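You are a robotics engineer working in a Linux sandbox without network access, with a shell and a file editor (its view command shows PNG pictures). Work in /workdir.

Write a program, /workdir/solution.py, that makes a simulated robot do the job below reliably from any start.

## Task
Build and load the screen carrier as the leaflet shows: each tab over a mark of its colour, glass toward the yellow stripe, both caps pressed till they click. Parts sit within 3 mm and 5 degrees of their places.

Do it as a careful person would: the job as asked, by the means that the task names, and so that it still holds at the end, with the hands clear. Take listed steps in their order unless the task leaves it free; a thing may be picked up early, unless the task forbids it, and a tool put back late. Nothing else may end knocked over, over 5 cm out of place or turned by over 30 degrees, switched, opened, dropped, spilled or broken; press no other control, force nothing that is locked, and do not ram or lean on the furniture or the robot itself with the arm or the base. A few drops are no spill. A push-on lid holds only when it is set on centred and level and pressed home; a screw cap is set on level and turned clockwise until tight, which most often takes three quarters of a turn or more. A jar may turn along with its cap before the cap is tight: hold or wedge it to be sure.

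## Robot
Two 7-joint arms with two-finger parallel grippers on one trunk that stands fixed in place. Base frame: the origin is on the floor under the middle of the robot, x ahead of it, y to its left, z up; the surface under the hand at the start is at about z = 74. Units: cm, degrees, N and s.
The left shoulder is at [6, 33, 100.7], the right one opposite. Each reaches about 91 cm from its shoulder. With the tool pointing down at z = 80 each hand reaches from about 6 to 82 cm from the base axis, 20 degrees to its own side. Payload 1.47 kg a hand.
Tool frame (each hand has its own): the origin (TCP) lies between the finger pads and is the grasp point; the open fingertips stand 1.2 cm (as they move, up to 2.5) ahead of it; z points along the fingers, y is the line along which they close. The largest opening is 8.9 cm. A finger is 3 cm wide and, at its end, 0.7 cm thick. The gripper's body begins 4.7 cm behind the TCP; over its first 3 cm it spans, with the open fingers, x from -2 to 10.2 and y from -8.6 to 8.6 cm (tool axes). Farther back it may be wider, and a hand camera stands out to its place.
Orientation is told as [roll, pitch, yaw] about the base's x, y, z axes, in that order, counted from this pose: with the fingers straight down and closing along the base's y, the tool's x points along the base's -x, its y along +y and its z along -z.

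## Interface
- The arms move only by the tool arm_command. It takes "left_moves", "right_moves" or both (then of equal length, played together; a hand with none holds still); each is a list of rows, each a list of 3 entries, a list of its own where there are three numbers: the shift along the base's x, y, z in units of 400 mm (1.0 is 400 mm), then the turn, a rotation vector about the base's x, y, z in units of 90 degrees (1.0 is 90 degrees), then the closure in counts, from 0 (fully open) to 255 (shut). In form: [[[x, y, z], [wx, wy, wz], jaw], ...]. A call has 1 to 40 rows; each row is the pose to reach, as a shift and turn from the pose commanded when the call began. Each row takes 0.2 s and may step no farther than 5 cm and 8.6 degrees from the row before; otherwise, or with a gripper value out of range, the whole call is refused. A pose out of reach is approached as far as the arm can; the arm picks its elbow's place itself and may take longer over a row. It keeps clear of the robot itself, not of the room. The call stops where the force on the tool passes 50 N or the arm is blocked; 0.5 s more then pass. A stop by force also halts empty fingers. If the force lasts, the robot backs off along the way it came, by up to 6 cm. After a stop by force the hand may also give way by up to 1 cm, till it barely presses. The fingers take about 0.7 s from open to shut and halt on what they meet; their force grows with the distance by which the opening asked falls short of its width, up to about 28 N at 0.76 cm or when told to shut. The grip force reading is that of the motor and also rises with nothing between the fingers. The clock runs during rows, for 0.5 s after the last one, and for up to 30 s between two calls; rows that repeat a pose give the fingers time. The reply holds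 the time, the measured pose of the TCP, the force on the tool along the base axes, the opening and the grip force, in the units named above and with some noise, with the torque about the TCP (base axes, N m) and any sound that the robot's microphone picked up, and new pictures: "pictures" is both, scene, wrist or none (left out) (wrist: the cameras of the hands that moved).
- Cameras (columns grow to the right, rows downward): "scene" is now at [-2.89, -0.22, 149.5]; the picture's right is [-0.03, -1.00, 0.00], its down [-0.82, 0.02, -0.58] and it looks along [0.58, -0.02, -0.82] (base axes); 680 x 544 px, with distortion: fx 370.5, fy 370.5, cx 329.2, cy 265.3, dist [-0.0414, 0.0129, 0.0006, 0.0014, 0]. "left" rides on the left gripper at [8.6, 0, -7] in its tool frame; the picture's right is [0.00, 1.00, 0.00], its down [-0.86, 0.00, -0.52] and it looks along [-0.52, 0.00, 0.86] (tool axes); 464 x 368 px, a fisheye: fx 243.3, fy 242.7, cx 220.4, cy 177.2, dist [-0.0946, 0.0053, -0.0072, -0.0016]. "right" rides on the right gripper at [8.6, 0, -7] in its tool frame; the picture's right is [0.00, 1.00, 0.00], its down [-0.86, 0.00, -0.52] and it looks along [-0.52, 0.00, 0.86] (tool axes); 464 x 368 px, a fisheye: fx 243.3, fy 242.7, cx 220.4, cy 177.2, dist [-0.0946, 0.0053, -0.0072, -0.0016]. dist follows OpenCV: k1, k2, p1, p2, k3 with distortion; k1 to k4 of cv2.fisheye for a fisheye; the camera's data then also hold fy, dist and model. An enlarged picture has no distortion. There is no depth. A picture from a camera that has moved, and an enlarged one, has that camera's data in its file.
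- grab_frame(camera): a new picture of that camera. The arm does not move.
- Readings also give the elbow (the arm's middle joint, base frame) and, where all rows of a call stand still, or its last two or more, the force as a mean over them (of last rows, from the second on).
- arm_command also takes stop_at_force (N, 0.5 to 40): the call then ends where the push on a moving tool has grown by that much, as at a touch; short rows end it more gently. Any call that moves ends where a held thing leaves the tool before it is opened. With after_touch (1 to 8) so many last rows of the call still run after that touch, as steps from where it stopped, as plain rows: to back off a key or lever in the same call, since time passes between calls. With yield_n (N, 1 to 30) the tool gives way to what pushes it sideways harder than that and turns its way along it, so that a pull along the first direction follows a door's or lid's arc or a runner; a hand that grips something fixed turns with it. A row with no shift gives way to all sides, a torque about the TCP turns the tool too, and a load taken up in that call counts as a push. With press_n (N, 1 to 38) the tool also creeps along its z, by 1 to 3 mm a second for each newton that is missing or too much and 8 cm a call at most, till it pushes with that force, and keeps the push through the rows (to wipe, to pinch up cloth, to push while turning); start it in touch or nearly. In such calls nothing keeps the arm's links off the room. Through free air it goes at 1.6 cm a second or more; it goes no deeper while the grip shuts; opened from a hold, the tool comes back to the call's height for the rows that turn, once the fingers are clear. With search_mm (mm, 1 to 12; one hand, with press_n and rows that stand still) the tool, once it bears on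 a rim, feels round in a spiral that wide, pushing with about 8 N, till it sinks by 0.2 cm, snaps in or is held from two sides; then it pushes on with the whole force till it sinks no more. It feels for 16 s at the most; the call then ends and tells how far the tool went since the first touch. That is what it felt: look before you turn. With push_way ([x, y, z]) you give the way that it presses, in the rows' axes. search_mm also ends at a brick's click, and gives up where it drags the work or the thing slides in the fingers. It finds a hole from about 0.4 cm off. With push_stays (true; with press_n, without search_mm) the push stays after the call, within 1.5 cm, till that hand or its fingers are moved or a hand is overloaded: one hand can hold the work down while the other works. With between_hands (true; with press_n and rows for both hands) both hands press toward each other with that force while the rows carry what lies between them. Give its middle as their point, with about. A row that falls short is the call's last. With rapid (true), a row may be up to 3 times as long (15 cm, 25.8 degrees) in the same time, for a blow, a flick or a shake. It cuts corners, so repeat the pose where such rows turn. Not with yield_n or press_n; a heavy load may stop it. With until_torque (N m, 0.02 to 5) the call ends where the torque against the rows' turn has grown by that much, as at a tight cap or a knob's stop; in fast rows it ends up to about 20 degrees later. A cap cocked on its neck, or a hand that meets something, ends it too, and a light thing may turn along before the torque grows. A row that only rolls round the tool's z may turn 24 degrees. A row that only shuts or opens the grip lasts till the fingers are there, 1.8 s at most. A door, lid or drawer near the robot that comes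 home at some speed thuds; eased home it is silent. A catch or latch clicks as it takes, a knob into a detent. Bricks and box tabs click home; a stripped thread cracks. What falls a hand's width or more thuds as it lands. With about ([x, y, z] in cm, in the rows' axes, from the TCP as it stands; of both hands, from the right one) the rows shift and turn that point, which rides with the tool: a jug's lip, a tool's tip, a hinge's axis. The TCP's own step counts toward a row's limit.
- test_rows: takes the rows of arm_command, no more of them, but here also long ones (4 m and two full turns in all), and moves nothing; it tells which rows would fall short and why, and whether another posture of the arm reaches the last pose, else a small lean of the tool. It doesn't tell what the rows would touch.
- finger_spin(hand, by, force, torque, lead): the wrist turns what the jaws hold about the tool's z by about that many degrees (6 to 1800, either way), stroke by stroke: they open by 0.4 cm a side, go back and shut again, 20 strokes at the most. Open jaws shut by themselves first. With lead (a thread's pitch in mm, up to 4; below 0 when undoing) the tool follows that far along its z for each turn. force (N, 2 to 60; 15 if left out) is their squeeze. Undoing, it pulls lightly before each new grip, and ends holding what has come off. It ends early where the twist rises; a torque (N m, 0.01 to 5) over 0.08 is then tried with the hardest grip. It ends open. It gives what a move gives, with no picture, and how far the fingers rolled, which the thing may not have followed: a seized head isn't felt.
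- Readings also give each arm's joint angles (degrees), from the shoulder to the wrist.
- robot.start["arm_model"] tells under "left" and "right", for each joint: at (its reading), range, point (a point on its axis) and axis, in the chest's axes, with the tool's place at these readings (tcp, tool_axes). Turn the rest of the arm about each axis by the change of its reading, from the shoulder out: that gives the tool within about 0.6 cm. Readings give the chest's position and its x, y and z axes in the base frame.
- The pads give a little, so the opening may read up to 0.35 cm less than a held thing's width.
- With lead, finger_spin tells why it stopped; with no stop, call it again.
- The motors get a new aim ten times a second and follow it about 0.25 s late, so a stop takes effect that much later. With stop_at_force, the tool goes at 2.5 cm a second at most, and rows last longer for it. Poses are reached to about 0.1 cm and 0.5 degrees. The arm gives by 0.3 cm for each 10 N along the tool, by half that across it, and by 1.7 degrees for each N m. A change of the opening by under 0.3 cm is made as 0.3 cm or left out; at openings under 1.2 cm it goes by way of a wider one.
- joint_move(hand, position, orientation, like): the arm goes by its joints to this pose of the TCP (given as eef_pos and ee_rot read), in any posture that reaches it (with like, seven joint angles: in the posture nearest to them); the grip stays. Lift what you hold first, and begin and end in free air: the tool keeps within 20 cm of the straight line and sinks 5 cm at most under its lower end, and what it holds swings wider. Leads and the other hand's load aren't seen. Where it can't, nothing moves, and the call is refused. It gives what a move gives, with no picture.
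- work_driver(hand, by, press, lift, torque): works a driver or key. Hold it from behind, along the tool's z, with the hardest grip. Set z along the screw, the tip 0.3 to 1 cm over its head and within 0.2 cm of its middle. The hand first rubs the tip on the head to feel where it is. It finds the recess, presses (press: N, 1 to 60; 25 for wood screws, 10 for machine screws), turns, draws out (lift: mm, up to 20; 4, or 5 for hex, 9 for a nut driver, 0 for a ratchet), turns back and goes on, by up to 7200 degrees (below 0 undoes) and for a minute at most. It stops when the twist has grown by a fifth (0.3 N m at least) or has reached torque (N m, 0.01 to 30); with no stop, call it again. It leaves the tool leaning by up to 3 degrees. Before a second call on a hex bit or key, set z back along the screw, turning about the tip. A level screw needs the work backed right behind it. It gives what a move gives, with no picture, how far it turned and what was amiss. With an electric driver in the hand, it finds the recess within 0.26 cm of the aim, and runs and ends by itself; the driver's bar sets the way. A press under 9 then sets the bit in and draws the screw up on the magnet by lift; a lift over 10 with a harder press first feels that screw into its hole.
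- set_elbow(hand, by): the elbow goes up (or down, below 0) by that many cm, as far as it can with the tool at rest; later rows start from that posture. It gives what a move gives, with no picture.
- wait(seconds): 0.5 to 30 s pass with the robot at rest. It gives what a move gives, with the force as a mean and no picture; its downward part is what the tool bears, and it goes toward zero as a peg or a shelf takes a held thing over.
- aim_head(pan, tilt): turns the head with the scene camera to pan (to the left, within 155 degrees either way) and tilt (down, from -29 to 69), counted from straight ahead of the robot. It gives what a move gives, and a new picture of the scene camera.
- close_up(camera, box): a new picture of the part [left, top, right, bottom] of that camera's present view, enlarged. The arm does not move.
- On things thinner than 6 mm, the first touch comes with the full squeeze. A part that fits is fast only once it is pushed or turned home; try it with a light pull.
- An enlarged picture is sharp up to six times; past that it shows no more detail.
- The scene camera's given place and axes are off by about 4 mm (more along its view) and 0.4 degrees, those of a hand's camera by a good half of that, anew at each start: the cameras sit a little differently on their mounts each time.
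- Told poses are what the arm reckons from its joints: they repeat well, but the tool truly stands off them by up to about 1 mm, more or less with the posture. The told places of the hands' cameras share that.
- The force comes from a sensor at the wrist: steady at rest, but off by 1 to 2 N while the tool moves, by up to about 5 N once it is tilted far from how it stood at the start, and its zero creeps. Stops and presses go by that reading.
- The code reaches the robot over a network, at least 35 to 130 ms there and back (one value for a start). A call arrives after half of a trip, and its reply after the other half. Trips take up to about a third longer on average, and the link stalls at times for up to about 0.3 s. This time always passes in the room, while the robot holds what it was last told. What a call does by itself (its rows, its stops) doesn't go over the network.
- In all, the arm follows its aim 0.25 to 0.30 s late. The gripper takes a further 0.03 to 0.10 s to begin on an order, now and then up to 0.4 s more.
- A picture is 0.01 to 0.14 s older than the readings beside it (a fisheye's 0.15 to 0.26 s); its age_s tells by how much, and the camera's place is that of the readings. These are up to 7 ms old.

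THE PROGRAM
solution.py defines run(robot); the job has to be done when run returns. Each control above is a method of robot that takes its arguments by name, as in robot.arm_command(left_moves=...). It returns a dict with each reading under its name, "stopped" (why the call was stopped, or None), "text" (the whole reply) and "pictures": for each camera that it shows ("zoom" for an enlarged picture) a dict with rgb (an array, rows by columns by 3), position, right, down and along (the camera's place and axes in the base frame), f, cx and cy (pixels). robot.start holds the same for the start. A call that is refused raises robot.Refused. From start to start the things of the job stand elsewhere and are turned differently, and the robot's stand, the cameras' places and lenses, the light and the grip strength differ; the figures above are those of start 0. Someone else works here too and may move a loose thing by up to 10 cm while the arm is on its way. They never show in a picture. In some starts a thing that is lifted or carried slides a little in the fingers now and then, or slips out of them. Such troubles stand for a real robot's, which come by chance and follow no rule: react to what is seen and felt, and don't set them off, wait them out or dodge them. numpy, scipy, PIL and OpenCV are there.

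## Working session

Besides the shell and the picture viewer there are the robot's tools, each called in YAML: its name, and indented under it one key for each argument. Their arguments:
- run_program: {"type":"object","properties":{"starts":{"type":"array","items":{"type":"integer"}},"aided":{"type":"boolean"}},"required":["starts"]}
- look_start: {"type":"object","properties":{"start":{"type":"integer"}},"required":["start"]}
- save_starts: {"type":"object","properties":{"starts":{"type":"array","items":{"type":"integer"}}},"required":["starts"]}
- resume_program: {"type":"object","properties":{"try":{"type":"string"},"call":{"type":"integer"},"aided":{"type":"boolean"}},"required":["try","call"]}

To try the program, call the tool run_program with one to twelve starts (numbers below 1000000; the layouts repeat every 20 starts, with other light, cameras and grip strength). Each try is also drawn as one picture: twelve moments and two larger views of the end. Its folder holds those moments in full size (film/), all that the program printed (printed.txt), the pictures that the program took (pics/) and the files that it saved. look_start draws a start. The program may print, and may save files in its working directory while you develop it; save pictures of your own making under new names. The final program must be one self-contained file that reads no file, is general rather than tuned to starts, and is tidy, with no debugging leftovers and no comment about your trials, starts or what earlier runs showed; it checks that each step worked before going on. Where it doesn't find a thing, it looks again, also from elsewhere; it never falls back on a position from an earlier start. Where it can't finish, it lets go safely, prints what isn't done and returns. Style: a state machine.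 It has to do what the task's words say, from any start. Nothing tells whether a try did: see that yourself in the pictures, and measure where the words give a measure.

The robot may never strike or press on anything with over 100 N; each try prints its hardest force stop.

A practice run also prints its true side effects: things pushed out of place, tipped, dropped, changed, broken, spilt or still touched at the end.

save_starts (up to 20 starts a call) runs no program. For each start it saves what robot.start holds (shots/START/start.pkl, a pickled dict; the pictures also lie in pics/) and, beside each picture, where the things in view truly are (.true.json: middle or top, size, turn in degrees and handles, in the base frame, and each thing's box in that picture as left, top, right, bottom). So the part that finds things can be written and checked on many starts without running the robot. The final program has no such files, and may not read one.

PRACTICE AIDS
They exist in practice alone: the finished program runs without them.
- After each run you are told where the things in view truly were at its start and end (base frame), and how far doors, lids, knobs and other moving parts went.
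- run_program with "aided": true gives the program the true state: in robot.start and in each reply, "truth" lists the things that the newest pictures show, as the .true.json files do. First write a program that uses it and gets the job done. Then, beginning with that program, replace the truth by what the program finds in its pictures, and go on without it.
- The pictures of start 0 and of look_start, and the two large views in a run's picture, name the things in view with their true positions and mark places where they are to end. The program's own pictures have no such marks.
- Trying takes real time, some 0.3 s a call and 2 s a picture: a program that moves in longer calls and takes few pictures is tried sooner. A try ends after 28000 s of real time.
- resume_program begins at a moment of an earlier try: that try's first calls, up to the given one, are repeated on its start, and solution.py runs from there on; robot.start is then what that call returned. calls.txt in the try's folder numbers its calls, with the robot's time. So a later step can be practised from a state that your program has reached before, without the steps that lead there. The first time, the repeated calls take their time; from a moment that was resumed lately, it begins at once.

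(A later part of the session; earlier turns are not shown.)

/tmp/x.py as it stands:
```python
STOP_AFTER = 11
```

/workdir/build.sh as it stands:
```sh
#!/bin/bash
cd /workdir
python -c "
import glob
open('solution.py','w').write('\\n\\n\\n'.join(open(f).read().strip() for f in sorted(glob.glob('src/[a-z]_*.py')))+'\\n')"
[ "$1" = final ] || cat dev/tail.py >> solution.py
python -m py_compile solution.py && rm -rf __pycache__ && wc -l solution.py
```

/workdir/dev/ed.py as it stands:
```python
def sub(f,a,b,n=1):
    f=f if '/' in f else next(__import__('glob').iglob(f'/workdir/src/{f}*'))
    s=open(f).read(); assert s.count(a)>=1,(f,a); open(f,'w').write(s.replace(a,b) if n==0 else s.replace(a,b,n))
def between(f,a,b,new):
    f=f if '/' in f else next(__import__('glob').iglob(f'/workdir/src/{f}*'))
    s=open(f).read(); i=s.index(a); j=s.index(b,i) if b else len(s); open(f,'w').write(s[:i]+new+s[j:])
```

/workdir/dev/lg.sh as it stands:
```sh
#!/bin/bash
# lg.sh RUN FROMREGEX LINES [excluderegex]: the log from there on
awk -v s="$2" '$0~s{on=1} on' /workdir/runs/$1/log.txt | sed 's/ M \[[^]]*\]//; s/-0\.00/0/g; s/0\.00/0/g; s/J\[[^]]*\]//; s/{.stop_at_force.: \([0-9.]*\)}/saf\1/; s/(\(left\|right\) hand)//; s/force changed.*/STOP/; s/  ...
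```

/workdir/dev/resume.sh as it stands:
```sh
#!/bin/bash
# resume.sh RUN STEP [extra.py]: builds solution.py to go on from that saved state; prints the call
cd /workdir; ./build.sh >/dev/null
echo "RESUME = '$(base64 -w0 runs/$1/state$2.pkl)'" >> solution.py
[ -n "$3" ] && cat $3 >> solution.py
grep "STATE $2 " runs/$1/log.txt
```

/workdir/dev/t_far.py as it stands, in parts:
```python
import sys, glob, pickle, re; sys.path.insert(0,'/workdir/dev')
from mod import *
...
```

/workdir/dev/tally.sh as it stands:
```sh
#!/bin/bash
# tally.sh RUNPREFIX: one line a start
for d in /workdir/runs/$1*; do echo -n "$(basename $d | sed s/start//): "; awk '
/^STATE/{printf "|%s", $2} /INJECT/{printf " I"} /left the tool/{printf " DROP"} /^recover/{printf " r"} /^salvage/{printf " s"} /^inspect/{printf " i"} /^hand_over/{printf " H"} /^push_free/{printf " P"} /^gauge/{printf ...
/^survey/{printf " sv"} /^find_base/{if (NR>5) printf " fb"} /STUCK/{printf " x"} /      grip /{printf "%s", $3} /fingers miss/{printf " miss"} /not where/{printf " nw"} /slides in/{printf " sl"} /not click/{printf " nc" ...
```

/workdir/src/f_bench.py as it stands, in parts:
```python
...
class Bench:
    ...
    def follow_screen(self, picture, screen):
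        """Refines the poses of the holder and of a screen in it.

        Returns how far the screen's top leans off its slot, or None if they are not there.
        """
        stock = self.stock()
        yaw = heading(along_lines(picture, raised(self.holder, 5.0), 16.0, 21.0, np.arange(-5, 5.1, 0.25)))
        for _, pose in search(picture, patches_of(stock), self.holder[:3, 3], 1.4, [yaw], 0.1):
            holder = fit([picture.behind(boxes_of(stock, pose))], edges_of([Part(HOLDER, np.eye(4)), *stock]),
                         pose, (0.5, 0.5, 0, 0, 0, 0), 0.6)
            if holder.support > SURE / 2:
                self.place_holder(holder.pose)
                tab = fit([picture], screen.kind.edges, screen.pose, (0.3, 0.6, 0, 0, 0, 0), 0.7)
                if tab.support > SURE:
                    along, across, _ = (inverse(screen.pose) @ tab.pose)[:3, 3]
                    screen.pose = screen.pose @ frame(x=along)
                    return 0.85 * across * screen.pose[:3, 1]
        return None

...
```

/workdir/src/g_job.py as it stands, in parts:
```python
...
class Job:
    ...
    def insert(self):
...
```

View /workdir/view/a.png

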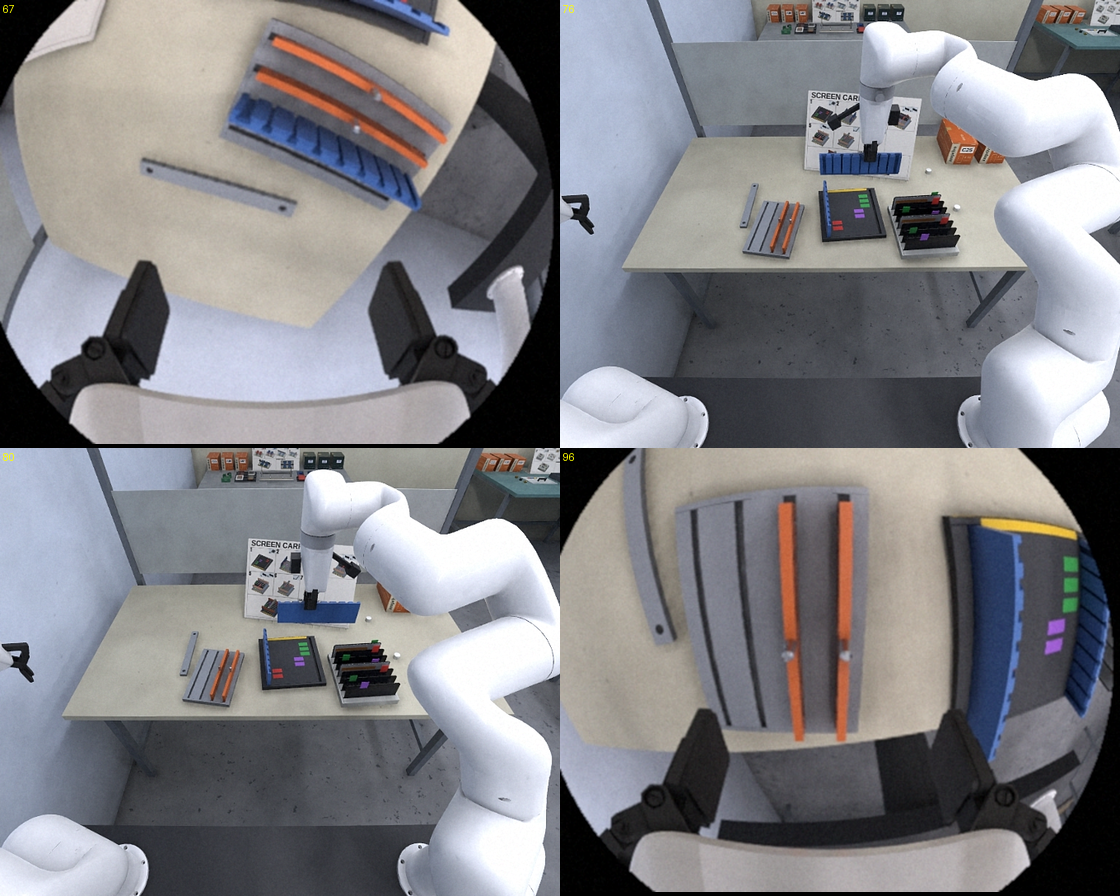

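```bash
cd /workdir && dev/lg.sh 061_start1052 '^STATE 4 ' 42; echo; dev/lg.sh 061_start1051 '^STATE 13 ' 75
```

```text
STATE 4 call 121
choose red screen step 4
 #122 l n18 [35.99 57.01 101.98] [-0.2 0.2 -140.3] F [-0.1 0.2 0.4] o 1.73 
 plan right 0.0 [0.0 0.0 0.8 180.0 0.0 0.0] [0.0 0.0 0.8 180.0 0.0 0.0]
find_screen red screen step 4
 #123 r n21 [64.96 -17.73 89.20] [-0.2 -0.3 -99.2] F [0.1 0.1 0.4] o 1.5 
 #125 r n21 [35.96 -57.01 102.01] [0.2 -0.2 139.9] F [0.3 0.1 0.2] o 1.5 
!! AGAIN the red screen is not where it was seen
choose red screen step 4
 plan right 0.0 [0.0 0.0 0.8 180.0 0.0 0.0] [0.0 0.0 0.8 180.0 0.0 0.0]
find_screen red screen step 4
 #130 r n21 [64.79 -17.64 89.17] [0.2 -0.1 -100.1] F [0.1 0.0 0.0] o 1.5 
 #132 r n21 [35.96 -57.02 102.09] [0.1 0.0 140.0] F [0.0 0.1 0.2] o 1.5 
!! AGAIN the red screen is not where it was seen
choose red screen step 4
 plan right 0.0 [0.0 0.0 0.8 180.0 0.0 0.0] [0.0 0.0 0.8 180.0 0.0 0.0]
find_screen red screen step 4
 #137 r n21 [64.86 -17.64 89.18] [0.0 -0.2 -100.1] F [0.6 0.0 0.6] o 1.5 
!! AGAIN the red screen is not where it was seen
recover red screen step 4
 #139 r n15 [67.09 -7.68 96.24] [15.2 -0.3 -165.3] F [0.2 0.0 0.3] o 8.84 
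 #141 r n16 [62.28 -16.04 96.25] [14.9 -0.3 -75.4] F [0.4 -0.1 0.4] o 8.84 
 #143 r n22 [66.43 -19.14 97.18] [-4.6 11.3 118.6] F [0.3 0.3 0.4] o 8.84 
 #144 r n9 [67.58 -19.96 97.36] [-13.1 -7.4 75.8] F [0.2 0.0 0.4] o 8.84 
 #146 r n19 [71.61 -24.71 96.24] [-15.1 -0.2 -165.3] F [0.7 0.0 0.5] o 8.84 
 locate case1 sup 0.74 of 576 at [70.9 -15.6 82.0 80.3 -0.2 -5.9] None
!! AGAIN the red screen cannot be taken up again
salvage red screen step 4
 grip right c4.5 span 0.3 ov 0.0 tip [1.7 0.0 -1.3] dir [0.0 0.0 -1.0] at [71.57 -14.01 82.60] [0.0 0.0 -1.0]
 #148 r n13 [71.52 -14.05 87.60] [-0.2 0.0 -99.7] F [0.4 0.2 0.3] o 1.6 
 #149 r n13 [71.51 -14.00 82.58] [-0.2 0.0 -99.8] F [0.5 -0.1 0.4] o 1.6 saf3.5 
 #150 r n2 [71.53 -14.01 82.60] [-0.1 0.0 -99.7] F [1.1 -0.3 0.3] o 0.27 
 shove ways [0 0 9] [-0 -0 5] [-3 -3 8] [-4 -4 13]
 #151 r n18 [71.49 -14.02 91.55] [-0.2 0.0 -99.8] F [0.6 0.1 -0.1] o 0.27 saf7.0 
 #152 r n2 [71.55 -14.01 92.65] [-0.2 0.0 -99.8] F [0.3 0.1 -0.2] o 0.27 saf7.0 
inspect red screen step 4
 #153 r n10 [60.98 -9.91 106.00] [-0.2 -0.2 -90.2] F [0.3 0.1 -0.2] o 0.27 
 #156 r n22 [60.98 -9.87 106.03] [0.0 -0.2 105.6] F [0.4 0.2 -0.3] o 0.27 
 #157 r n5 [60.99 -9.87 106.00] [0.0 -0.2 90.1] F [0.3 -0.2 -0.3] o 0.27 
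 hand1 0.81/103 moved [0.0 -0.0 0.5 -0.1 0.2 -0.9]
 hand2 0.69/244 moved [0.1 0.1 0.6 0.3 0.1 0.9]
 in hand [1.6 0.0 0.6 180.0 0.2 0.0] truth None None -> align

STATE 13 call 324
choose cap step 13
 plan right 40.6 [0.0 0.0 0.9 90.0 0.0 0.0] [0.0 0.0 0.9 60.0 0.0 0.0]
find_part cap step 13
 #325 r n16 [56.45 -32.85 89.18] [0.0 -0.1 89.9] F [0.3 -0.6 0.5] o 8.89 
 fit84 pic326 cap sup 0.75 of 32 moved [0.31 0.09 0 0 0 0] at [54.41 -32.81 75.70 0] 
!! AGAIN the cap is not where it was seen
choose cap step 13
 #327 r n16 [36.05 -57.05 102.01] [-0.1 -0.1 139.9] F [0.4 -0.3 0.2] o 8.89 
 plan left 8.4 [-1.6 0.4 1.3 165.0 40.0 0.0] [1.6 0.4 1.3 15.0 40.0 0.0]
find_part cap step 13
 #328 l n35 [52.88 -32.50 89.21] [0.1 39.9 164.9] F [2.6 -0.7 -0.1] o 8.89 
 fit85 pic329 cap sup 0.84 of 32 moved [0.25 0.01 0 0 0 0] at [54.36 -33.00 75.70 0] 
grasp cap step 13
 #330 l n2 [52.82 -32.51 89.15] [-0.1 40.3 164.8] F [2.6 -0.1 -0.6] o 4.0 
 #331 l n6 [52.74 -32.67 79.51] [-0.1 40.3 164.8] F [2.4 -0.1 -0.4] o 4.0 
 #332 l n1 [52.76 -32.56 79.55] [-0.1 40.3 164.8] F [2.6 -0.2 -0.5] o 4.0 
 #333 l n6 [52.76 -32.65 77.55] [-0.2 40.3 164.7] F [2.6 -0.3 -0.7] o 4.0 saf6.0 row 6 : STOP
 #334 l n2 [52.76 -32.56 77.57] [-0.1 40.3 164.8] F [2.5 -0.4 -0.5] o 4.0 
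 #335 l n2 [52.77 -32.60 79.65] [-0.1 40.3 164.8] F [2.7 -0.2 -0.5] o 4.0 
!! AGAIN the fingers miss the cap
choose cap step 13
 plan left 7.6 [-1.6 0.4 1.3 165.0 40.0 0.0] [1.6 0.4 1.3 15.0 40.0 0.0]
find_part cap step 13
 #336 l n6 [52.75 -32.57 89.21] [0.3 40.3 165.0] F [2.4 -0.4 -0.6] o 8.89 
 fit86 pic337 cap sup 0.81 of 32 moved [0.23 0.10 0 0 0 0] at [54.39 -32.90 75.70 0] 
grasp cap step 13
 #338 l n2 [52.75 -32.57 89.20] [0.3 40.3 165.0] F [2.4 -0.3 -0.7] o 4.03 
 #339 l n6 [52.80 -32.49 79.54] [0.2 40.2 164.9] F [2.5 -0.2 -0.5] o 4.03 
 #340 l n6 [52.71 -32.57 77.52] [0.2 40.4 165.0] F [2.4 -0.3 -0.6] o 4.03 saf6.0 row 6 : STOP
 #341 l n2 [52.77 -32.43 77.60] [0.2 40.4 165.0] F [2.5 -0.2 -0.7] o 4.03 
 #342 l n2 [52.80 -32.52 79.66] [0.3 40.4 165.0] F [2.5 -0.3 -0.4] o 4.03 
!! AGAIN the fingers miss the cap
choose cap step 13
 plan left 8.1 [-1.6 0.4 1.3 165.0 40.0 0.0] [1.6 0.4 1.3 15.0 40.0 0.0]
find_part cap step 13
 #343 l n6 [52.79 -32.47 89.19] [0.1 40.3 164.9] F [2.4 -0.3 -0.5] o 8.89 
 fit87 pic344 cap sup 0.84 of 32 moved [0.35 0.01 0 0 0 0] at [54.34 -32.89 75.70 0] 
grasp cap step 13
 #345 l n2 [52.77 -32.49 89.19] [0.1 40.3 164.9] F [2.4 -0.4 -0.6] o 3.96 
 #346 l n6 [52.72 -32.46 79.59] [0.1 40.3 164.9] F [2.5 -0.5 -0.7] o 3.96 
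 #347 l n6 [52.72 -32.45 77.51] [0.0 40.3 164.9] F [2.3 -0.4 -0.5] o 3.96 saf6.0 row 6 : STOP
 #348 l n2 [52.75 -32.46 77.54] [0.1 40.3 164.9] F [2.4 -0.3 -0.4] o 3.96 
 #349 l n2 [52.78 -32.49 79.59] [0.1 40.3 164.9] F [2.4 -0.3 -0.5] o 3.96 
!! AGAIN the fingers miss the cap
recover cap step 13
 #350 l n40 [35.93 57.02 101.98] [0.3 0.0 -140.0] F [0.4 -0.4 -0.8] o 3.96 
 #355 r n18 [51.21 -28.57 84.50] [14.9 -0.1 -179.8] F [0.5 -0.8 -0.1] o 8.89 
 #357 r n26 [52.52 -35.83 86.48] [-7.6 -13.2 -58.9] F [0.8 -0.8 0.0] o 8.89 
 #359 r n25 [52.56 -31.35 96.62] [-4.5 -23.2 133.4] F [0.8 1.4 1.0] o 8.89 
 #360 r n15 [52.46 -29.42 86.46] [7.6 -13.2 59.6] F [0.4 0.4 0.6] o 8.89 
 #362 r n18 [55.55 -29.46 86.48] [-7.6 -13.0 121.4] F [0.5 0.3 0.9] o 8.89 
 locate case2 sup 0.79 of 119 at [54.4 -32.8 75.4 0.1 -3.6 0.0] None
!! AGAIN the cap cannot be taken up again
salvage cap step 13
 grip right c15.7 span 2.2 ov 0.3 tip [-0.7 0.0 -1.2] dir [0.0 0.0 -1.0] at [53.57 -32.79 76.65] [0.1 0.0 -1.0]
 #364 r n14 [53.31 -32.85 81.61] [-0.2 3.7 179.9] F [0.4 -0.5 0.7] o 3.67 
 #365 r n14 [53.60 -32.78 76.79] [-0.1 3.7 179.9] F [0.4 -0.2 0.3] o 3.67 saf3.5 row 14 : STOP
 #366 r n2 [53.60 -32.78 76.88] [-0.1 3.7 179.9] F [0.9 -0.2 0.5] o 2.16 
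 shove ways [-2 0 4] [-1 0 2] [-2 0 1] [-1 1 2]
 #367 r n11 [51.34 -32.75 81.34] [-0.1 3.7 180.0] F [0.5 -0.3 0.3] o 2.16 saf7.0 
 #368 r n8 [51.38 -32.81 84.87] [-0.2 3.7 179.9] F [0.4 -0.4 0.3] o 2.16 saf7.0 
stand_cap cap step 13
 #369 r n24 [63.16 -45.03 80.42] [-0.2 0.1 59.8] F [0.5 -0.3 0.8] o 2.16 
 #370 r n34 [63.22 -44.98 76.84] [-0.2 0.1 59.8] F [0.7 -0.3 0.8] o 2.16 saf3.0 row 33 : STOP
 #371 r n2 [63.21 -44.98 76.84] [-0.2 0.1 59.8] F [0.4 -0.4 0.5] o 4.1 
 #372 r n6 [63.22 -44.98 81.82] [-0.2 0.1 59.8] F [0.1 -0.5 0.4] o 4.18 
recover cap step 13
 #374 r n19 [36.01 -57.04 102.01] [-0.1 0.0 139.8] F [0.8 -0.4 0.3] o 4.18 
 #379 r n18 [61.21 -40.92 84.57] [14.8 0.0 167.5] F [0.5 -0.7 0.0] o 8.86 
 #381 r n25 [62.85 -47.01 85.64] [13.0 -7.4 -73.2] F [0.5 -1.1 0.4] o 8.86 
 #383 r n25 [63.35 -44.88 96.57] [8.7 9.8 122.8] F [0.6 -1.2 0.2] o 8.86 
 #384 r n16 [63.55 -43.91 85.59] [-13.2 -7.6 48.6] F [0.7 -1.3 0.8] o 8.86 
 #386 r n18 [65.21 -42.59 86.41] [-7.7 -12.9 108.3] F [0.5 0.5 0.5] o 8.86 
 locate case3 sup 0.76 of 158 at [63.1 -45.4 75.5 5.1 1.5 -0.2] None
```

```bash
cd /workdir && awk '/^STATE 4 /{on=1} on' runs/061_start1052/log.txt | grep "search\|fit" | head -12 | cut -c1-150; grep -n "^def search" -A42 src/b_vision.py;  grep -n "^def along_lines" -A22 src/b_vision.py; python dev/pic.py 061_start1052 124,138 2 600
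```

```text
      search pic124 group 0.2s
      search pic129 group 1.0s 0.86[65.6 -14.7 -100.0]
      search pic131 group 0.2s
      search pic136 group 1.0s 0.86[65.6 -14.7 -100.0]
      search pic138 group 0.2s
      fit34 pic162 group sup 0.98 of 363 moved [-0.01 0.09 0.00 -0.01 0.00 0.00] at [59.27 11.60 74.00 -98.83] 
      fit35 pic168 group sup 0.89 of 320 moved [0.03 0.01 0.00 -0.06 0.00 0.00] at [59.27 11.57 74.00 -98.89] 
      fit36 pic168 red screen sup 0.75 of 24 moved [-0.01 -0.05 -0.09 0.09 -0.09 0.00] at [58.14 4.41 82.91 -8.80] 
      search pic170 group 0.2s 0.53[65.4 -14.6 -99.5]
      fit37 pic170 group sup 0.54 of 166 moved [0.09 0.40 0.00 0.00 0.00 0.00] at [65.78 -14.75 74.00 -99.50] 
      fit38 pic170 red screen sup 0.92 of 24 moved [-0.00 0.38 0.00 -0.00 0.00 0.00] at [62.55 -14.22 82.00 80.50] 
      fit39 pic178 group sup 0.93 of 426 moved [0.02 0.02 0.00 -0.02 0.00 0.00] at [59.28 11.55 74.00 -98.91] 
134:def search(picture, patches, centre, reach, headings, cell, count=1, apart=(2.0, 2.0), least=0.35):
135-    """The level poses near the centre at which the patches agree best with the picture.
136-
137-    Returns up to count pairs of a score (1 is full agreement) and a pose, the best first.
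138-    """
139-    margin = int(max(np.linalg.norm(points[:, :2], axis=1).max() for *_, points in patches) / cell) + 2
140-    nx, ny = (np.broadcast_to(reach, 2) / cell).astype(int)
141-    grid = np.stack(np.meshgrid(np.arange(-nx - margin, nx + margin + 1),
142-                                np.arange(-ny - margin, ny + margin + 1), [0], indexing="ij"), -1)
143-    grid = grid[:, :, 0] * cell + centre
144-    layers = {}
145-    for height in {point[2] for *_, points in patches for point in points}:
146-        plane = grid + (0, 0, height)
147-        pixels, seen = picture.project(plane), picture.sees(plane)
148-        for tint in {tint for tint, _, points in patches if height in points[:, 2]}:
149-            layer = np.float32((2 * lookup(picture.tint(tint), pixels) - 1) * seen)
150-            layers[tint, height] = cv2.GaussianBlur(layer, (0, 0), 0.6)
151-    best = np.full((2 * nx + 1, 2 * ny + 1), -np.inf, np.float32)
152-    turns = np.zeros_like(best)
153-    for yaw in headings:
154-        score = np.zeros_like(best)
155-        for tint, weight, points in patches:
156-            total = np.zeros_like(best)
157-            cells = np.round(carry(frame(yaw=yaw), points)[:, :2] / cell).astype(int) + margin
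158-            for (i, j), height in zip(cells, points[:, 2]):
159-                total += layers[tint, height][i:i + 2 * nx + 1, j:j + 2 * ny + 1]
160-            score += weight * total
161-        turns[score > best] = yaw
162-        best = np.maximum(best, score)
163-    best = best / sum(abs(weight) * len(points) for _, weight, points in patches)
164-    best += 0.05 * cv2.GaussianBlur(best, (0, 0), 2.0)
165-    places, found = grid[margin:-margin, margin:-margin], []
166-    while len(found) < count and best.max() > least:
167-        peak = np.unravel_index(best.argmax(), best.shape)
168-        found.append((float(best[peak]), frame(*places[peak], turns[peak])))
169-        best[np.all(np.abs(carry(inverse(found[-1][1]), places)[..., :2]) < apart, axis=-1)] = -np.inf
170-    return found
171-
172-
173-def along_lines(picture, pose, length, width, turns):
174-    """The level pose, turned so that its x lies along the long lines that the picture shows round it."""
175-    grid = np.stack(np.meshgrid(np.arange(-length / 2, length / 2, 0.4),
176-                                np.arange(-width / 2, width / 2, 0.05), [0.0]), -1)[:, :, 0]
173:def along_lines(picture, pose, length, width, turns):
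174-    """The level pose, turned so that its x lies along the long lines that the picture shows round it."""
175-    grid = np.stack(np.meshgrid(np.arange(-length / 2, length / 2, 0.4),
176-                                np.arange(-width / 2, width / 2, 0.05), [0.0]), -1)[:, :, 0]
177-
178-    def sharpness(turn):
179-        points = carry(pose @ frame(yaw=turn), grid)
180-        steps = np.diff(lookup(picture.rgb, picture.project(points)).sum(-1), axis=0)
181-        return np.sum(np.mean(steps * picture.sees(points)[1:], axis=1) ** 2)
182-
183-    return pose @ frame(yaw=max(turns, key=sharpness))
184-
185-
186-# ---------------------------------------------------------------- fitting edges
187-
188-def edge(start, end, contrast, wall=True, spacing=0.4, normal=(0, 0, 1)):
189-    """Samples of an edge that has its face on the left, seen against the face's normal.
190-
191-    Each row holds a point, the edge's direction, the way out of the face, the normal, the colour by
192-    which the face differs from what lies beyond, and whether a wall falls away from the edge.
193-    """
194-    start, end = np.array(start, float), np.array(end, float)
195-    count = max(2, int(np.linalg.norm(end - start) / spacing))
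```

View /workdir/view/a.png

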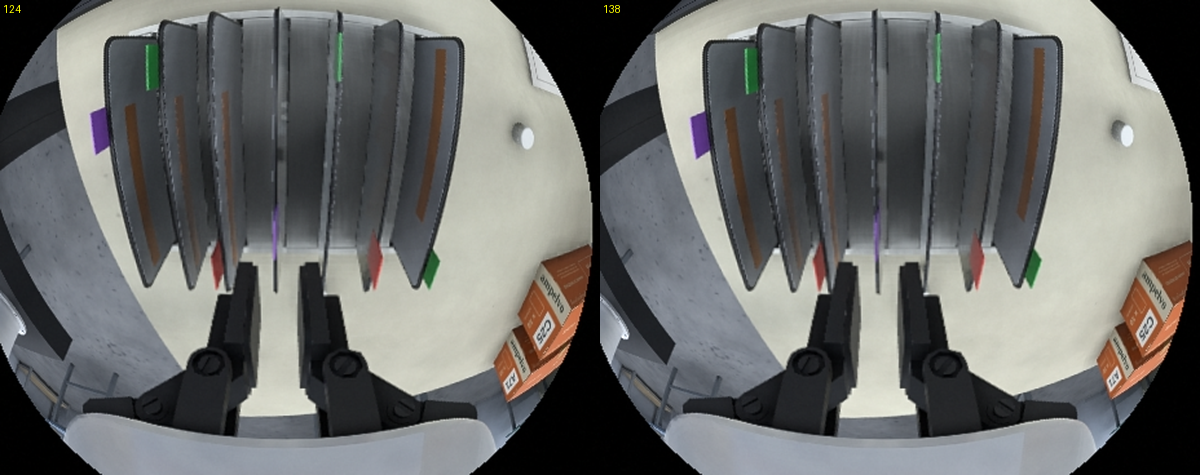

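```bash
cd /workdir && awk '/^find_screen/{w=1;next} w&&/search pic/{w=0; if (NF<5) print "none"; else print substr($5,1,3)}' runs/05[0235]*/log.txt runs/061*/log.txt | sort | uniq -c; python - <<'EOF'
import sys; sys.path.insert(0,'/workdir/dev')
from ed import *
sub('f_bench',"self.holder[:3, 3], 1.4, [yaw], 0.1):","self.holder[:3, 3], 1.4, [yaw], 0.1, least=0.15):")
EOF
echo "STOP_AFTER = 5" > /tmp/x.py; dev/resume.sh 061_start1052 4 /tmp/x.py
```

```text
      1 0.3
     11 0.4
     20 0.5
     73 0.6
    100 0.7
     91 0.8
     59 0.9
     41 1.0
      5 none
STATE 4 call 121
```

resume_program:
  try: "061_start1052"
  call: 121

```text
start 1052: the program ran to its end; ended at 271 s after 18 calls; force stops 0; side effects: none; picture: runs/067_start1052/film.png
truly, at the start (base frame, cm): carrier base middle [65.4, 11.5, 74.8], turned 171.0 degrees; ribbed side panel middle [71.6, 41.5, 77.8], turned -92.0 degrees; notched cross rail middle [71.3, 34.2, 77.3], turned -2.0 degrees; ribbed side panel middle [71.4, 37.7, 77.8], turned -92.0 degrees; notched cross rail middle [71.2, 30.4, 77.3], turned -2.0 degrees; keeper bar middle [66.1, 56.9, 74.5], turned -31.0 degrees; green-tabbed screen middle [72.0, -15.6, 78.9], turned -99.0 degrees; green-tabbed screen middle [63.4, -14.2, 78.9], turned -99.0 degrees; green-tabbed screen middle [77.7, -16.5, 78.9], turned 81.0 degrees; purple-tabbed screen middle [60.5, -13.8, 79.0], turned -99.0 degrees; purple-tabbed screen middle [69.1, -15.1, 79.0], turned 81.0 degrees; red-tabbed screen middle [66.2, -14.7, 79.1], turned -99.0 degrees; red-tabbed screen middle [74.8, -16.0, 79.1], turned -99.0 degrees; locking cap middle [87.5, -15.6, 74.8], turned 68.0 degrees; locking cap middle [66.2, -29.4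, 74.8], turned 106.0 degrees
truly, at the end (base frame, cm): carrier base middle [59.1, 11.7, 74.8], turned 171.0 degrees; ribbed side panel middle [67.4, 10.4, 77.9], turned 171.0 degrees; notched cross rail middle [57.7, 2.3, 82.6], turned -9.0 degrees; ribbed side panel middle [50.9, 12.9, 77.9], turned -9.0 degrees; notched cross rail middle [60.6, 20.9, 82.6], turned -9.0 degrees; keeper bar middle [66.1, 56.9, 74.5], turned -31.0 degrees; green-tabbed screen middle [68.2, -15.1, 78.9], turned -100.0 degrees; green-tabbed screen middle [59.9, -13.7, 78.9], turned -100.0 degrees; green-tabbed screen middle [73.9, -16.0, 78.9], turned 80.0 degrees; purple-tabbed screen middle [57.0, -13.3, 79.0], turned -100.0 degrees; purple-tabbed screen middle [65.3, -14.6, 79.0], turned 80.0 degrees; red-tabbed screen middle [62.5, -14.1, 79.1], turned -100.0 degrees; red-tabbed screen middle [58.1, 4.5, 80.1], turned 171.0 degrees; locking cap middle [87.5, -15.6, 74.8], turned 68.0 degrees; locking cap middle [66.2, -29.4, 74.8], turned 106.0 degrees; slotted screen holder middle [65.6, -14.6, 75.1], turned -100.0 degrees
```

```bash
cd /workdir && dev/tally.sh 067; grep "search\|fit" runs/067*/log.txt | head -5 | cut -c1-150
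```

```text
067_1052: |5
      search pic124 group 0.2s 0.30[65.8 -14.8 -99.5]
      fit1 pic124 group sup 0.46 of 156 moved [-0.06 -0.51 0.00 0.00 0.00 0.00] at [65.28 -14.64 74.00 -99.50] 
      fit2 pic124 red screen sup 0.83 of 24 moved [0.03 0.04 0.00 0.00 0.00 0.00] at [70.96 -15.56 82.00 80.50] 
      fit3 pic132 group sup 0.99 of 444 moved [0.01 0.11 0.00 0.02 0.00 0.00] at [59.28 11.58 74.00 -98.80] 
      fit4 pic139 group sup 0.88 of 285 moved [-0.01 0.01 0.00 -0.01 0.00 0.00] at [59.30 11.59 74.00 -98.81] 
```

```bash
cd /workdir && ./build.sh && rm -rf backup/src_ctx14b && cp -r src backup/src_ctx14b
```

```text
2785 solution.py
```

run_program:
  starts: [1088,1090,1091,1092,1094,1096]

```text
start 1088: the program ran to its end; ended at 583 s after 323 calls; force stops 0; side effects: none; picture: runs/068_start1088/film.png
truly, at the start (base frame, cm): carrier base middle [67.1, 1.0, 74.8], turned -99.0 degrees; ribbed side panel middle [65.3, 30.8, 77.8], turned -105.0 degrees; notched cross rail middle [63.5, 23.8, 77.3], turned -15.0 degrees; ribbed side panel middle [64.4, 27.1, 77.8], turned -105.0 degrees; notched cross rail middle [62.5, 20.1, 77.3], turned -15.0 degrees; keeper bar middle [67.8, 45.4, 74.5], turned 67.0 degrees; green-tabbed screen middle [69.6, -23.1, 78.9], turned -84.0 degrees; green-tabbed screen middle [60.9, -23.9, 78.9], turned -84.0 degrees; green-tabbed screen middle [75.3, -22.5, 78.9], turned 96.0 degrees; purple-tabbed screen middle [58.0, -24.2, 79.0], turned -84.0 degrees; purple-tabbed screen middle [66.7, -23.4, 79.0], turned 96.0 degrees; red-tabbed screen middle [63.8, -23.7, 79.1], turned -84.0 degrees; red-tabbed screen middle [72.5, -22.8, 79.1], turned -84.0 degrees; locking cap middle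 [61.4, -41.5, 74.8], turned 20.0 degrees; locking cap middle [50.4, -22.5, 74.8], turned -123.0 degrees; slotted panel holder middle [64.0, 25.6, 74.7], turned -105.0 degrees
truly, at the end (base frame, cm): carrier base middle [59.9, 2.4, 74.8], turned -97.0 degrees; ribbed side panel middle [60.9, 10.6, 77.9], turned -97.0 degrees; notched cross rail middle [69.3, 1.3, 82.6], turned -97.0 degrees; ribbed side panel middle [59.0, -5.9, 77.9], turned 83.0 degrees; notched cross rail middle [50.7, 3.5, 82.6], turned 83.0 degrees; keeper bar middle [60.0, 2.2, 83.7], turned 83.0 degrees; green-tabbed screen middle [55.2, 2.9, 79.9], turned -97.0 degrees; green-tabbed screen middle [57.6, 2.6, 79.9], turned -97.0 degrees; green-tabbed screen middle [52.9, 3.2, 79.9], turned -97.0 degrees; purple-tabbed screen middle [62.4, 2.1, 80.0], turned -97.0 degrees; purple-tabbed screen middle [60.0, 2.3, 80.0], turned -97.0 degrees; red-tabbed screen middle [64.8, 1.8, 80.1], turned -97.0 degrees; red-tabbed screen middle [67.1, 1.5, 80.1], turned -97.0 degrees; locking cap middle [50.7, 3.5, 85.1], turned -32.0 degrees; locking cap middle [69.3, 1.3, 85.1], turned -85.0 degrees
The carrier is built and loaded.

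start 1090: the program ran to its end; ended at 663 s after 356 calls; force stops 0; side effects: none; picture: runs/068_start1090/film.png
truly, at the start (base frame, cm): carrier base middle [68.7, 2.7, 74.8], turned -83.0 degrees; ribbed side panel middle [70.4, 29.5, 77.8], turned -91.0 degrees; notched cross rail middle [70.2, 22.2, 77.3], turned -1.0 degrees; ribbed side panel middle [70.3, 25.7, 77.8], turned -91.0 degrees; notched cross rail middle [70.2, 18.4, 77.3], turned -1.0 degrees; keeper bar middle [64.6, 41.9, 74.5], turned 95.0 degrees; green-tabbed screen middle [73.8, -22.2, 78.9], turned -82.0 degrees; green-tabbed screen middle [65.2, -23.4, 78.9], turned -82.0 degrees; green-tabbed screen middle [79.6, -21.4, 78.9], turned 98.0 degrees; purple-tabbed screen middle [62.3, -23.8, 79.0], turned -82.0 degrees; purple-tabbed screen middle [70.9, -22.6, 79.0], turned 98.0 degrees; red-tabbed screen middle [68.1, -23.0, 79.1], turned -82.0 degrees; red-tabbed screen middle [76.7, -21.8, 79.1], turned -82.0 degrees; locking cap middle [53.1, -20.0, 74.8], turned -131.0 degrees; locking cap middle [64.2, -45.6, 74.8], turned 26.0 degrees
truly, at the end (base frame, cm): carrier base middle [59.3, 1.6, 74.8], turned -81.0 degrees; ribbed side panel middle [58.1, 9.8, 77.9], turned -81.0 degrees; notched cross rail middle [50.1, 0.2, 82.6], turned 99.0 degrees; ribbed side panel middle [60.6, -6.6, 77.9], turned 99.0 degrees; notched cross rail middle [68.7, 3.0, 82.6], turned 99.0 degrees; keeper bar middle [59.3, 1.5, 83.7], turned -81.0 degrees; green-tabbed screen middle [54.7, 0.9, 79.9], turned -81.0 degrees; green-tabbed screen middle [57.0, 1.2, 79.9], turned -81.0 degrees; green-tabbed screen middle [52.3, 0.5, 79.9], turned -81.0 degrees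; purple-tabbed screen middle [61.8, 2.0, 80.0], turned -81.0 degrees; purple-tabbed screen middle [59.4, 1.6, 80.0], turned -81.0 degrees; red-tabbed screen middle [64.1, 2.3, 80.1], turned -81.0 degrees; red-tabbed screen middle [66.5, 2.7, 80.1], turned -81.0 degrees; locking cap middle [68.7, 3.0, 85.1], turned 118.0 degrees; locking cap middle [50.1, 0.2, 85.1], turned 42.0 degrees
The carrier is built and loaded.

start 1091: the program ran to its end; ended at 669 s after 354 calls; force stops 0; side effects: none; picture: runs/068_start1091/film.png
truly, at the start (base frame, cm): carrier base middle [65.8, -4.4, 74.8], turned -74.0 degrees; ribbed side panel middle [68.8, 23.6, 77.8], turned -88.0 degrees; notched cross rail middle [69.0, 16.3, 77.3], turned 2.0 degrees; ribbed side panel middle [68.9, 19.8, 77.8], turned -88.0 degrees; notched cross rail middle [69.2, 12.5, 77.3], turned 2.0 degrees; keeper bar middle [60.3, 41.5, 74.5], turned -137.0 degrees; green-tabbed screen middle [73.9, -30.1, 78.9], turned -92.0 degrees; green-tabbed screen middle [65.2, -29.8, 78.9], turned -92.0 degrees; green-tabbed screen middle [79.7, -30.4, 78.9], turned 88.0 degrees; purple-tabbed screen middle [62.3, -29.7, 79.0], turned -92.0 degrees; purple-tabbed screen middle [71.0, -30.0, 79.0], turned 88.0 degrees; red-tabbed screen middle [68.1, -29.9, 79.1], turned -92.0 degrees; red-tabbed screen middle [76.8, -30.3, 79.1], turned -92.0 degrees; locking cap middle [73.4, -45.0, 74.8], turned -8.0 degrees; locking cap middle [56.5, -32.9, 74.8], turned 32.0 degrees
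truly, at the end (base frame, cm): carrier base middle [59.3, -6.0, 74.8], turned -73.0 degrees; ribbed side panel middle [61.8, -13.9, 77.9], turned 107.0 degrees; notched cross rail middle [68.3, -3.1, 82.6], turned -72.0 degrees; ribbed side panel middle [56.8, 2.0, 77.9], turned -73.0 degrees; notched cross rail middle [50.3, -8.8, 82.6], turned -72.0 degrees; keeper bar middle [59.2, -5.9, 83.7], turned 108.0 degrees; green-tabbed screen middle [54.7, -7.3, 79.9], turned -72.0 degrees; green-tabbed screen middle [57.0, -6.6, 79.9], turned -72.0 degrees; green-tabbed screen middle [52.4, -8.1, 79.9], turned -72.0 degrees; purple-tabbed screen middle [61.6, -5.2, 80.0], turned -72.0 degrees; purple-tabbed screen middle [59.3, -5.9, 80.0], turned -72.0 degrees; red-tabbed screen middle [63.8, -4.5, 80.1], turned -73.0 degrees; red-tabbed screen middle [66.2, -3.8, 80.1], turned -72.0 degrees; locking cap middle [68.3, -3.1, 85.1], turned 24.0 degrees; locking cap middle [50.3, -8.8, 85.1], turned -71.0 degrees
The carrier is built and loaded.

start 1092: the program ran to its end; ended at 635 s after 346 calls; force stops 0; side effects: none; picture: runs/068_start1092/film.png
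truly, at the start (base frame, cm): carrier base middle [65.4, 11.5, 74.8], turned 171.0 degrees; ribbed side panel middle [71.5, 41.5, 77.8], turned -92.0 degrees; notched cross rail middle [71.3, 34.2, 77.3], turned -2.0 degrees; ribbed side panel middle [71.4, 37.7, 77.8], turned -92.0 degrees; notched cross rail middle [71.2, 30.4, 77.3], turned -2.0 degrees; keeper bar middle [66.1, 56.9, 74.5], turned -31.0 degrees; green-tabbed screen middle [72.0, -15.6, 78.9], turned -99.0 degrees; green-tabbed screen middle [63.4, -14.2, 78.9], turned -99.0 degrees; green-tabbed screen middle [77.7, -16.5, 78.9], turned 81.0 degrees; purple-tabbed screen middle [60.5, -13.7, 79.0], turned -99.0 degrees; purple-tabbed screen middle [69.1, -15.1, 79.0], turned 81.0 degrees; red-tabbed screen middle [66.2, -14.7, 79.1], turned -99.0 degrees; red-tabbed screen middle [74.8, -16.0, 79.1], turned -99.0 degrees; locking cap middle [87.5, -15.6, 74.8], turned 68.0 degrees; locking cap middle [66.2, -29.4, 74.8], turned 106.0 degrees
truly, at the end (base frame, cm): carrier base middle [58.8, 10.2, 74.8], turned 172.0 degrees; ribbed side panel middle [50.5, 11.4, 77.9], turned -8.0 degrees; notched cross rail middle [60.1, 19.4, 82.6], turned -8.0 degrees; ribbed side panel middle [67.0, 8.9, 77.9], turned 172.0 degrees; notched cross rail middle [57.4, 0.8, 82.6], turned -8.0 degrees; keeper bar middle [58.7, 10.1, 83.7], turned -8.0 degrees; green-tabbed screen middle [59.9, 17.2, 79.9], turned 172.0 degrees; green-tabbed screen middle [59.6, 14.8, 79.9], turned 172.0 degrees; green-tabbed screen middle [59.2, 12.5, 79.9], turned 172.0 degrees; purple-tabbed screen middle [58.5, 7.7, 80.0], turned 172.0 degrees; purple-tabbed screen middle [58.9, 10.2, 80.0], turned 172.0 degrees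; red-tabbed screen middle [58.2, 5.3, 80.1], turned 172.0 degrees; red-tabbed screen middle [57.8, 2.9, 80.1], turned 172.0 degrees; locking cap middle [60.1, 19.4, 85.1], turned 136.0 degrees; locking cap middle [57.4, 0.8, 85.1], turned -50.0 degrees
The carrier is built and loaded.

start 1094: the program ran to its end; ended at 613 s after 336 calls; force stops 0; side effects: none; picture: runs/068_start1094/film.png
truly, at the start (base frame, cm): carrier base middle [65.8, -2.2, 74.8], turned -85.0 degrees; ribbed side panel middle [66.2, 27.2, 77.8], turned -91.0 degrees; notched cross rail middle [66.0, 19.9, 77.3], turned -1.0 degrees; ribbed side panel middle [66.1, 23.4, 77.8], turned -91.0 degrees; notched cross rail middle [65.9, 16.1, 77.3], turned -1.0 degrees; keeper bar middle [59.9, 43.4, 74.5], turned -98.0 degrees; green-tabbed screen middle [68.2, -26.8, 78.9], turned -83.0 degrees; green-tabbed screen middle [59.6, -27.9, 78.9], turned -83.0 degrees; green-tabbed screen middle [74.0, -26.2, 78.9], turned 97.0 degrees; purple-tabbed screen middle [56.7, -28.2, 79.0], turned -83.0 degrees; purple-tabbed screen middle [65.3, -27.2, 79.0], turned 97.0 degrees; red-tabbed screen middle [62.5, -27.5, 79.1], turned -83.0 degrees; red-tabbed screen middle [71.1, -26.5, 79.1], turned -83.0 degrees; locking cap middle [64.8, -44.7, 74.8], turned -76.0 degrees; locking cap middle [55.7, -42.3, 74.8], turned 50.0 degrees; slotted screen holder middle [65.3, -27.2, 75.1], turned -83.0 degrees
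truly, at the end (base frame, cm): carrier base middle [58.2, -2.8, 74.8], turned -83.0 degrees; ribbed side panel middle [57.2, 5.5, 77.9], turned -83.0 degrees; notched cross rail middle [67.4, -1.6, 82.6], turned 97.0 degrees; ribbed side panel middle [59.1, -11.1, 77.9], turned 97.0 degrees; notched cross rail middle [48.8, -3.9, 82.6], turned -83.0 degrees; keeper bar middle [58.1, -2.8, 83.7], turned 96.0 degrees; green-tabbed screen middle [53.4, -3.3, 79.9], turned -83.0 degrees; green-tabbed screen middle [55.8, -3.0, 79.9], turned -83.0 degrees; green-tabbed screen middle [51.0, -3.6, 79.9], turned -83.0 degrees; purple-tabbed screen middle [60.5, -2.4, 80.0], turned -83.0 degrees; purple-tabbed screen middle [58.1, -2.7, 80.0], turned -84.0 degrees; red-tabbed screen middle [62.9, -2.1, 80.1], turned -83.0 degrees; red-tabbed screen middle [65.3, -1.8, 80.1], turned -83.0 degrees; locking cap middle [48.8, -3.9, 85.1], turned -39.0 degrees; locking cap middle [67.4, -1.6, 85.1], turned 87.0 degrees
The carrier is built and loaded.

start 1096: the program ran to its end; ended at 653 s after 342 calls; force stops 0; side effects: none; picture: runs/068_start1096/film.png
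truly, at the start (base frame, cm): carrier base middle [70.3, -6.6, 74.8], turned 93.0 degrees; ribbed side panel middle [62.5, 21.1, 77.8], turned -99.0 degrees; notched cross rail middle [61.4, 13.9, 77.3], turned -9.0 degrees; ribbed side panel middle [61.9, 17.3, 77.8], turned -99.0 degrees; notched cross rail middle [60.8, 10.1, 77.3], turned -9.0 degrees; keeper bar middle [73.6, 29.6, 74.5], turned 89.0 degrees; green-tabbed screen middle [64.0, -29.5, 78.9], turned -86.0 degrees; green-tabbed screen middle [55.3, -30.1, 78.9], turned -86.0 degrees; green-tabbed screen middle [69.7, -29.1, 78.9], turned 94.0 degrees; purple-tabbed screen middle [52.4, -30.3, 79.0], turned -86.0 degrees; purple-tabbed screen middle [61.1, -29.7, 79.0], turned 94.0 degrees; red-tabbed screen middle [58.2, -29.9, 79.1], turned -86.0 degrees; red-tabbed screen middle [66.9, -29.3, 79.1], turned -86.0 degrees; locking cap middle [70.9, -44.6, 74.8], turned 162.0 degrees; locking cap middle [91.6, -39.2, 74.8], turned 37.0 degrees; slotted screen holder middle [61.1, -29.7, 75.1], turned -86.0 degrees
truly, at the end (base frame, cm): carrier base middle [58.7, -5.0, 74.8], turned 95.0 degrees; ribbed side panel middle [59.5, -13.3, 77.9], turned 95.0 degrees; notched cross rail middle [68.2, -4.2, 82.6], turned 95.0 degrees; ribbed side panel middle [58.0, 3.3, 77.9], turned -85.0 degrees; notched cross rail middle [49.4, -5.8, 82.6], turned -85.0 degrees; keeper bar middle [58.8, -5.0, 83.7], turned 95.0 degrees; green-tabbed screen middle [63.6, -4.5, 79.9], turned 95.0 degrees; green-tabbed screen middle [61.2, -4.7, 79.9], turned 95.0 degrees; green-tabbed screen middle [66.0, -4.3, 79.9], turned 95.0 degrees; purple-tabbed screen middle [56.4, -5.1, 80.0], turned 95.0 degrees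; purple-tabbed screen middle [58.8, -4.9, 80.0], turned 95.0 degrees; red-tabbed screen middle [53.9, -5.3, 80.1], turned 95.0 degrees; red-tabbed screen middle [51.6, -5.5, 80.1], turned 95.0 degrees; locking cap middle [49.4, -5.8, 85.1], turned -61.0 degrees; locking cap middle [68.2, -4.2, 85.1], turned 86.0 degrees
The carrier is built and loaded.
```

```bash
cd /workdir && dev/tally.sh 068
```

```text
068_1088: |1 nw|14 DONE
068_1090: |13 miss nw sv|14 DONE
068_1091: |1 DROP r sc1.9 i|13 nw|14 DONE
068_1092: |0 sv|5 x|14 DONE
068_1094: |3 sl i|14 DONE
068_1096: |2 nw|3 nw sv|14 DONE
```

```bash
cd /workdir && diff -r src backup/src_ctx14b && echo same; ls runs | tail -7; dev/lg.sh 068_start1090 '^STATE 13 ' 34
```

```text
same
067_start1052
068_start1088
068_start1090
068_start1091
068_start1092
068_start1094
068_start1096
STATE 13 call 309
choose cap step 13
 plan right 0.0 [0.0 0.0 0.9 45.0 0.0 0.0] [0.0 0.0 0.9 75.0 0.0 0.0]
find_part cap step 13
 #312 r n16 [64.14 -45.50 89.20] [0.0 -0.1 44.9] F [-0.9 -0.1 0.1] o 8.83 
 fit82 pic313 cap sup 1.00 of 32 moved [-0.02 0.02 0 0 0 0] at [64.38 -45.68 75.70 0] 
grasp cap step 13
 #314 r n2 [64.13 -45.51 89.20] [0.0 -0.1 44.9] F [-0.9 -0.2 -0.2] o 4.05 
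 #315 r n6 [64.28 -45.65 79.15] [0.0 -0.1 44.9] F [-0.9 -0.5 -0.2] o 4.05 
 #316 r n1 [64.40 -45.66 79.19] [0.0 -0.1 44.9] F [-0.7 -0.1 -0.4] o 4.05 
 #317 r n6 [64.40 -45.70 76.56] [0.0 -0.1 44.9] F [-1.0 -0.3 -0.3] o 4.05 saf6.0 
 #318 r n2 [64.41 -45.70 76.59] [0.0 -0.1 44.9] F [-1.0 -0.3 -0.2] o 0.0 
 #319 r n2 [64.41 -45.70 76.59] [0.0 -0.1 44.9] F [-0.9 -0.2 -0.3] o 4.0 
 #320 r n2 [64.41 -45.64 79.16] [0.0 -0.1 45.0] F [-0.8 -0.4 -0.4] o 4.0 
!! AGAIN the fingers miss the cap
choose cap step 13
 plan right 0.0 [0.0 0.0 0.9 45.0 0.0 0.0] [0.0 0.0 0.9 75.0 0.0 0.0]
find_part cap step 13
!! AGAIN the cap is not where it was seen
survey cap step 13
choose cap step 13
 plan right 0.0 [0.0 0.0 0.9 75.0 0.0 0.0] [0.0 0.0 0.9 75.0 0.0 0.0]
find_part cap step 13
 fit83 pic329 cap sup 1.00 of 32 moved [0.04 0.04 0 0 0 0] at [62.94 -37.56 75.70 0] 
grasp cap step 13
 #330 r n2 [62.82 -37.34 89.20] [0.1 0.0 74.9] F [-0.6 -0.4 0.0] o 4.05 
 #331 r n6 [62.91 -37.48 79.20] [0.1 0.0 74.9] F [-1.0 -0.3 -0.4] o 4.05 
 #332 r n1 [62.93 -37.59 79.22] [0.1 0.0 74.9] F [-0.9 -0.7 -0.4] o 4.05 
 #333 r n6 [62.97 -37.57 76.59] [0.1 0.0 74.9] F [-1.0 0.3 -0.6] o 4.05 saf6.0 
 #334 r n2 [62.98 -37.58 76.69] [0.1 0.0 74.9] F [-0.8 0.3 -0.4] o 2.16 
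 #335 r n3 [62.95 -37.60 78.62] [0.1 0.0 74.9] F [-0.9 -0.6 -0.6] o 2.16 
align cap step 13
 #336 r n21 [50.14 0.14 93.33] [0.0 0.0 83.3] F [-0.7 -0.6 -0.4] o 2.16 
 #337 r n6 [50.13 0.15 90.85] [0.0 0.0 83.3] F [-0.9 -0.4 -0.2] o 2.16 saf4.5 
```

resume_program:
  try: "061_start1048"
  call: 46

```text
start 1048: the program ran to its end; ended at 690 s after 335 calls; force stops 0; side effects: none; picture: runs/069_start1048/film.png
truly, at the start (base frame, cm): carrier base middle [67.1, 1.0, 74.8], turned -99.0 degrees; ribbed side panel middle [65.3, 30.8, 77.8], turned -105.0 degrees; notched cross rail middle [63.5, 23.8, 77.3], turned -15.0 degrees; ribbed side panel middle [64.4, 27.1, 77.8], turned -105.0 degrees; notched cross rail middle [62.5, 20.1, 77.3], turned -15.0 degrees; keeper bar middle [67.8, 45.4, 74.5], turned 67.0 degrees; green-tabbed screen middle [69.6, -23.1, 78.9], turned -84.0 degrees; green-tabbed screen middle [60.9, -23.9, 78.9], turned -84.0 degrees; green-tabbed screen middle [75.3, -22.5, 78.9], turned 96.0 degrees; purple-tabbed screen middle [58.0, -24.2, 79.0], turned -84.0 degrees; purple-tabbed screen middle [66.7, -23.4, 79.0], turned 96.0 degrees; red-tabbed screen middle [63.8, -23.7, 79.1], turned -84.0 degrees; red-tabbed screen middle [72.5, -22.8, 79.1], turned -84.0 degrees; locking cap middle [61.4, -41.5, 74.8], turned 20.0 degrees; locking cap middle [50.4, -22.5, 74.8], turned -123.0 degrees; slotted panel holder middle [64.0, 25.6, 74.7], turned -105.0 degrees
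truly, at the end (base frame, cm): carrier base middle [59.3, 4.4, 74.8], turned -98.0 degrees; ribbed side panel middle [60.5, 12.7, 77.9], turned -98.0 degrees; notched cross rail middle [68.7, 3.2, 82.6], turned 82.0 degrees; ribbed side panel middle [58.3, -3.8, 77.9], turned 82.0 degrees; notched cross rail middle [50.1, 5.7, 82.6], turned 82.0 degrees; keeper bar middle [59.4, 4.3, 83.7], turned 83.0 degrees; green-tabbed screen middle [54.6, 5.1, 79.9], turned -98.0 degrees; green-tabbed screen middle [57.0, 4.8, 79.9], turned -97.0 degrees; green-tabbed screen middle [52.3, 5.4, 79.9], turned -98.0 degrees; purple-tabbed screen middle [61.8, 4.1, 80.0], turned -97.0 degrees; purple-tabbed screen middle [59.4, 4.5, 80.0], turned -97.0 degrees; red-tabbed screen middle [64.2, 3.8, 80.1], turned -97.0 degrees; red-tabbed screen middle [66.5, 3.5, 80.1], turned -98.0 degrees; locking cap middle [50.1, 5.7, 85.1], turned -32.0 degrees; locking cap middle [68.7, 3.2, 85.1], turned -70.0 degrees
The carrier is built and loaded.
```

```bash
cd /workdir && dev/tally.sh 069; grep -h " slide \[" runs/069*/log.txt; ./build.sh final; awk 'length>120' solution.py | wc -l; grep -n "truth\|open(\|pickle\|print(" solution.py; python -m pyflakes solution.py 2>&1 | head; python - <<'EOF'
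import ast,re
s=open('/workdir/solution.py').read(); t=ast.parse(s)
names=[n.name for n in ast.walk(t) if isinstance(n,(ast.FunctionDef,ast.ClassDef))]
names+=[x.id for n in t.body if isinstance(n,ast.Assign) for tg in n.targets for x in ast.walk(tg) if isinstance(x,ast.Name)]
names+=[(a.asname or a.name) for n in t.body if isinstance(n,(ast.Import,ast.ImportFrom)) for a in n.names]
print('unused:',[n for n in set(names) if len(re.findall(r'\b'+n+r'\b',s))<2])
EOF
```

```text
069_1048: |0 sv|1 nw|14 DONE
      slide [-15.80 2.55 0.00] drag [-0.00 -0.00 -0.00]
2549 solution.py
0
2534:        print(f"Stopped because {trouble}. Not done:", ", ".join(step.kind.name for step in self.bench.todo))
2545:        print("The carrier is built and loaded.")
python3.13: No module named pyflakes
unused: ['__getitem__']
```

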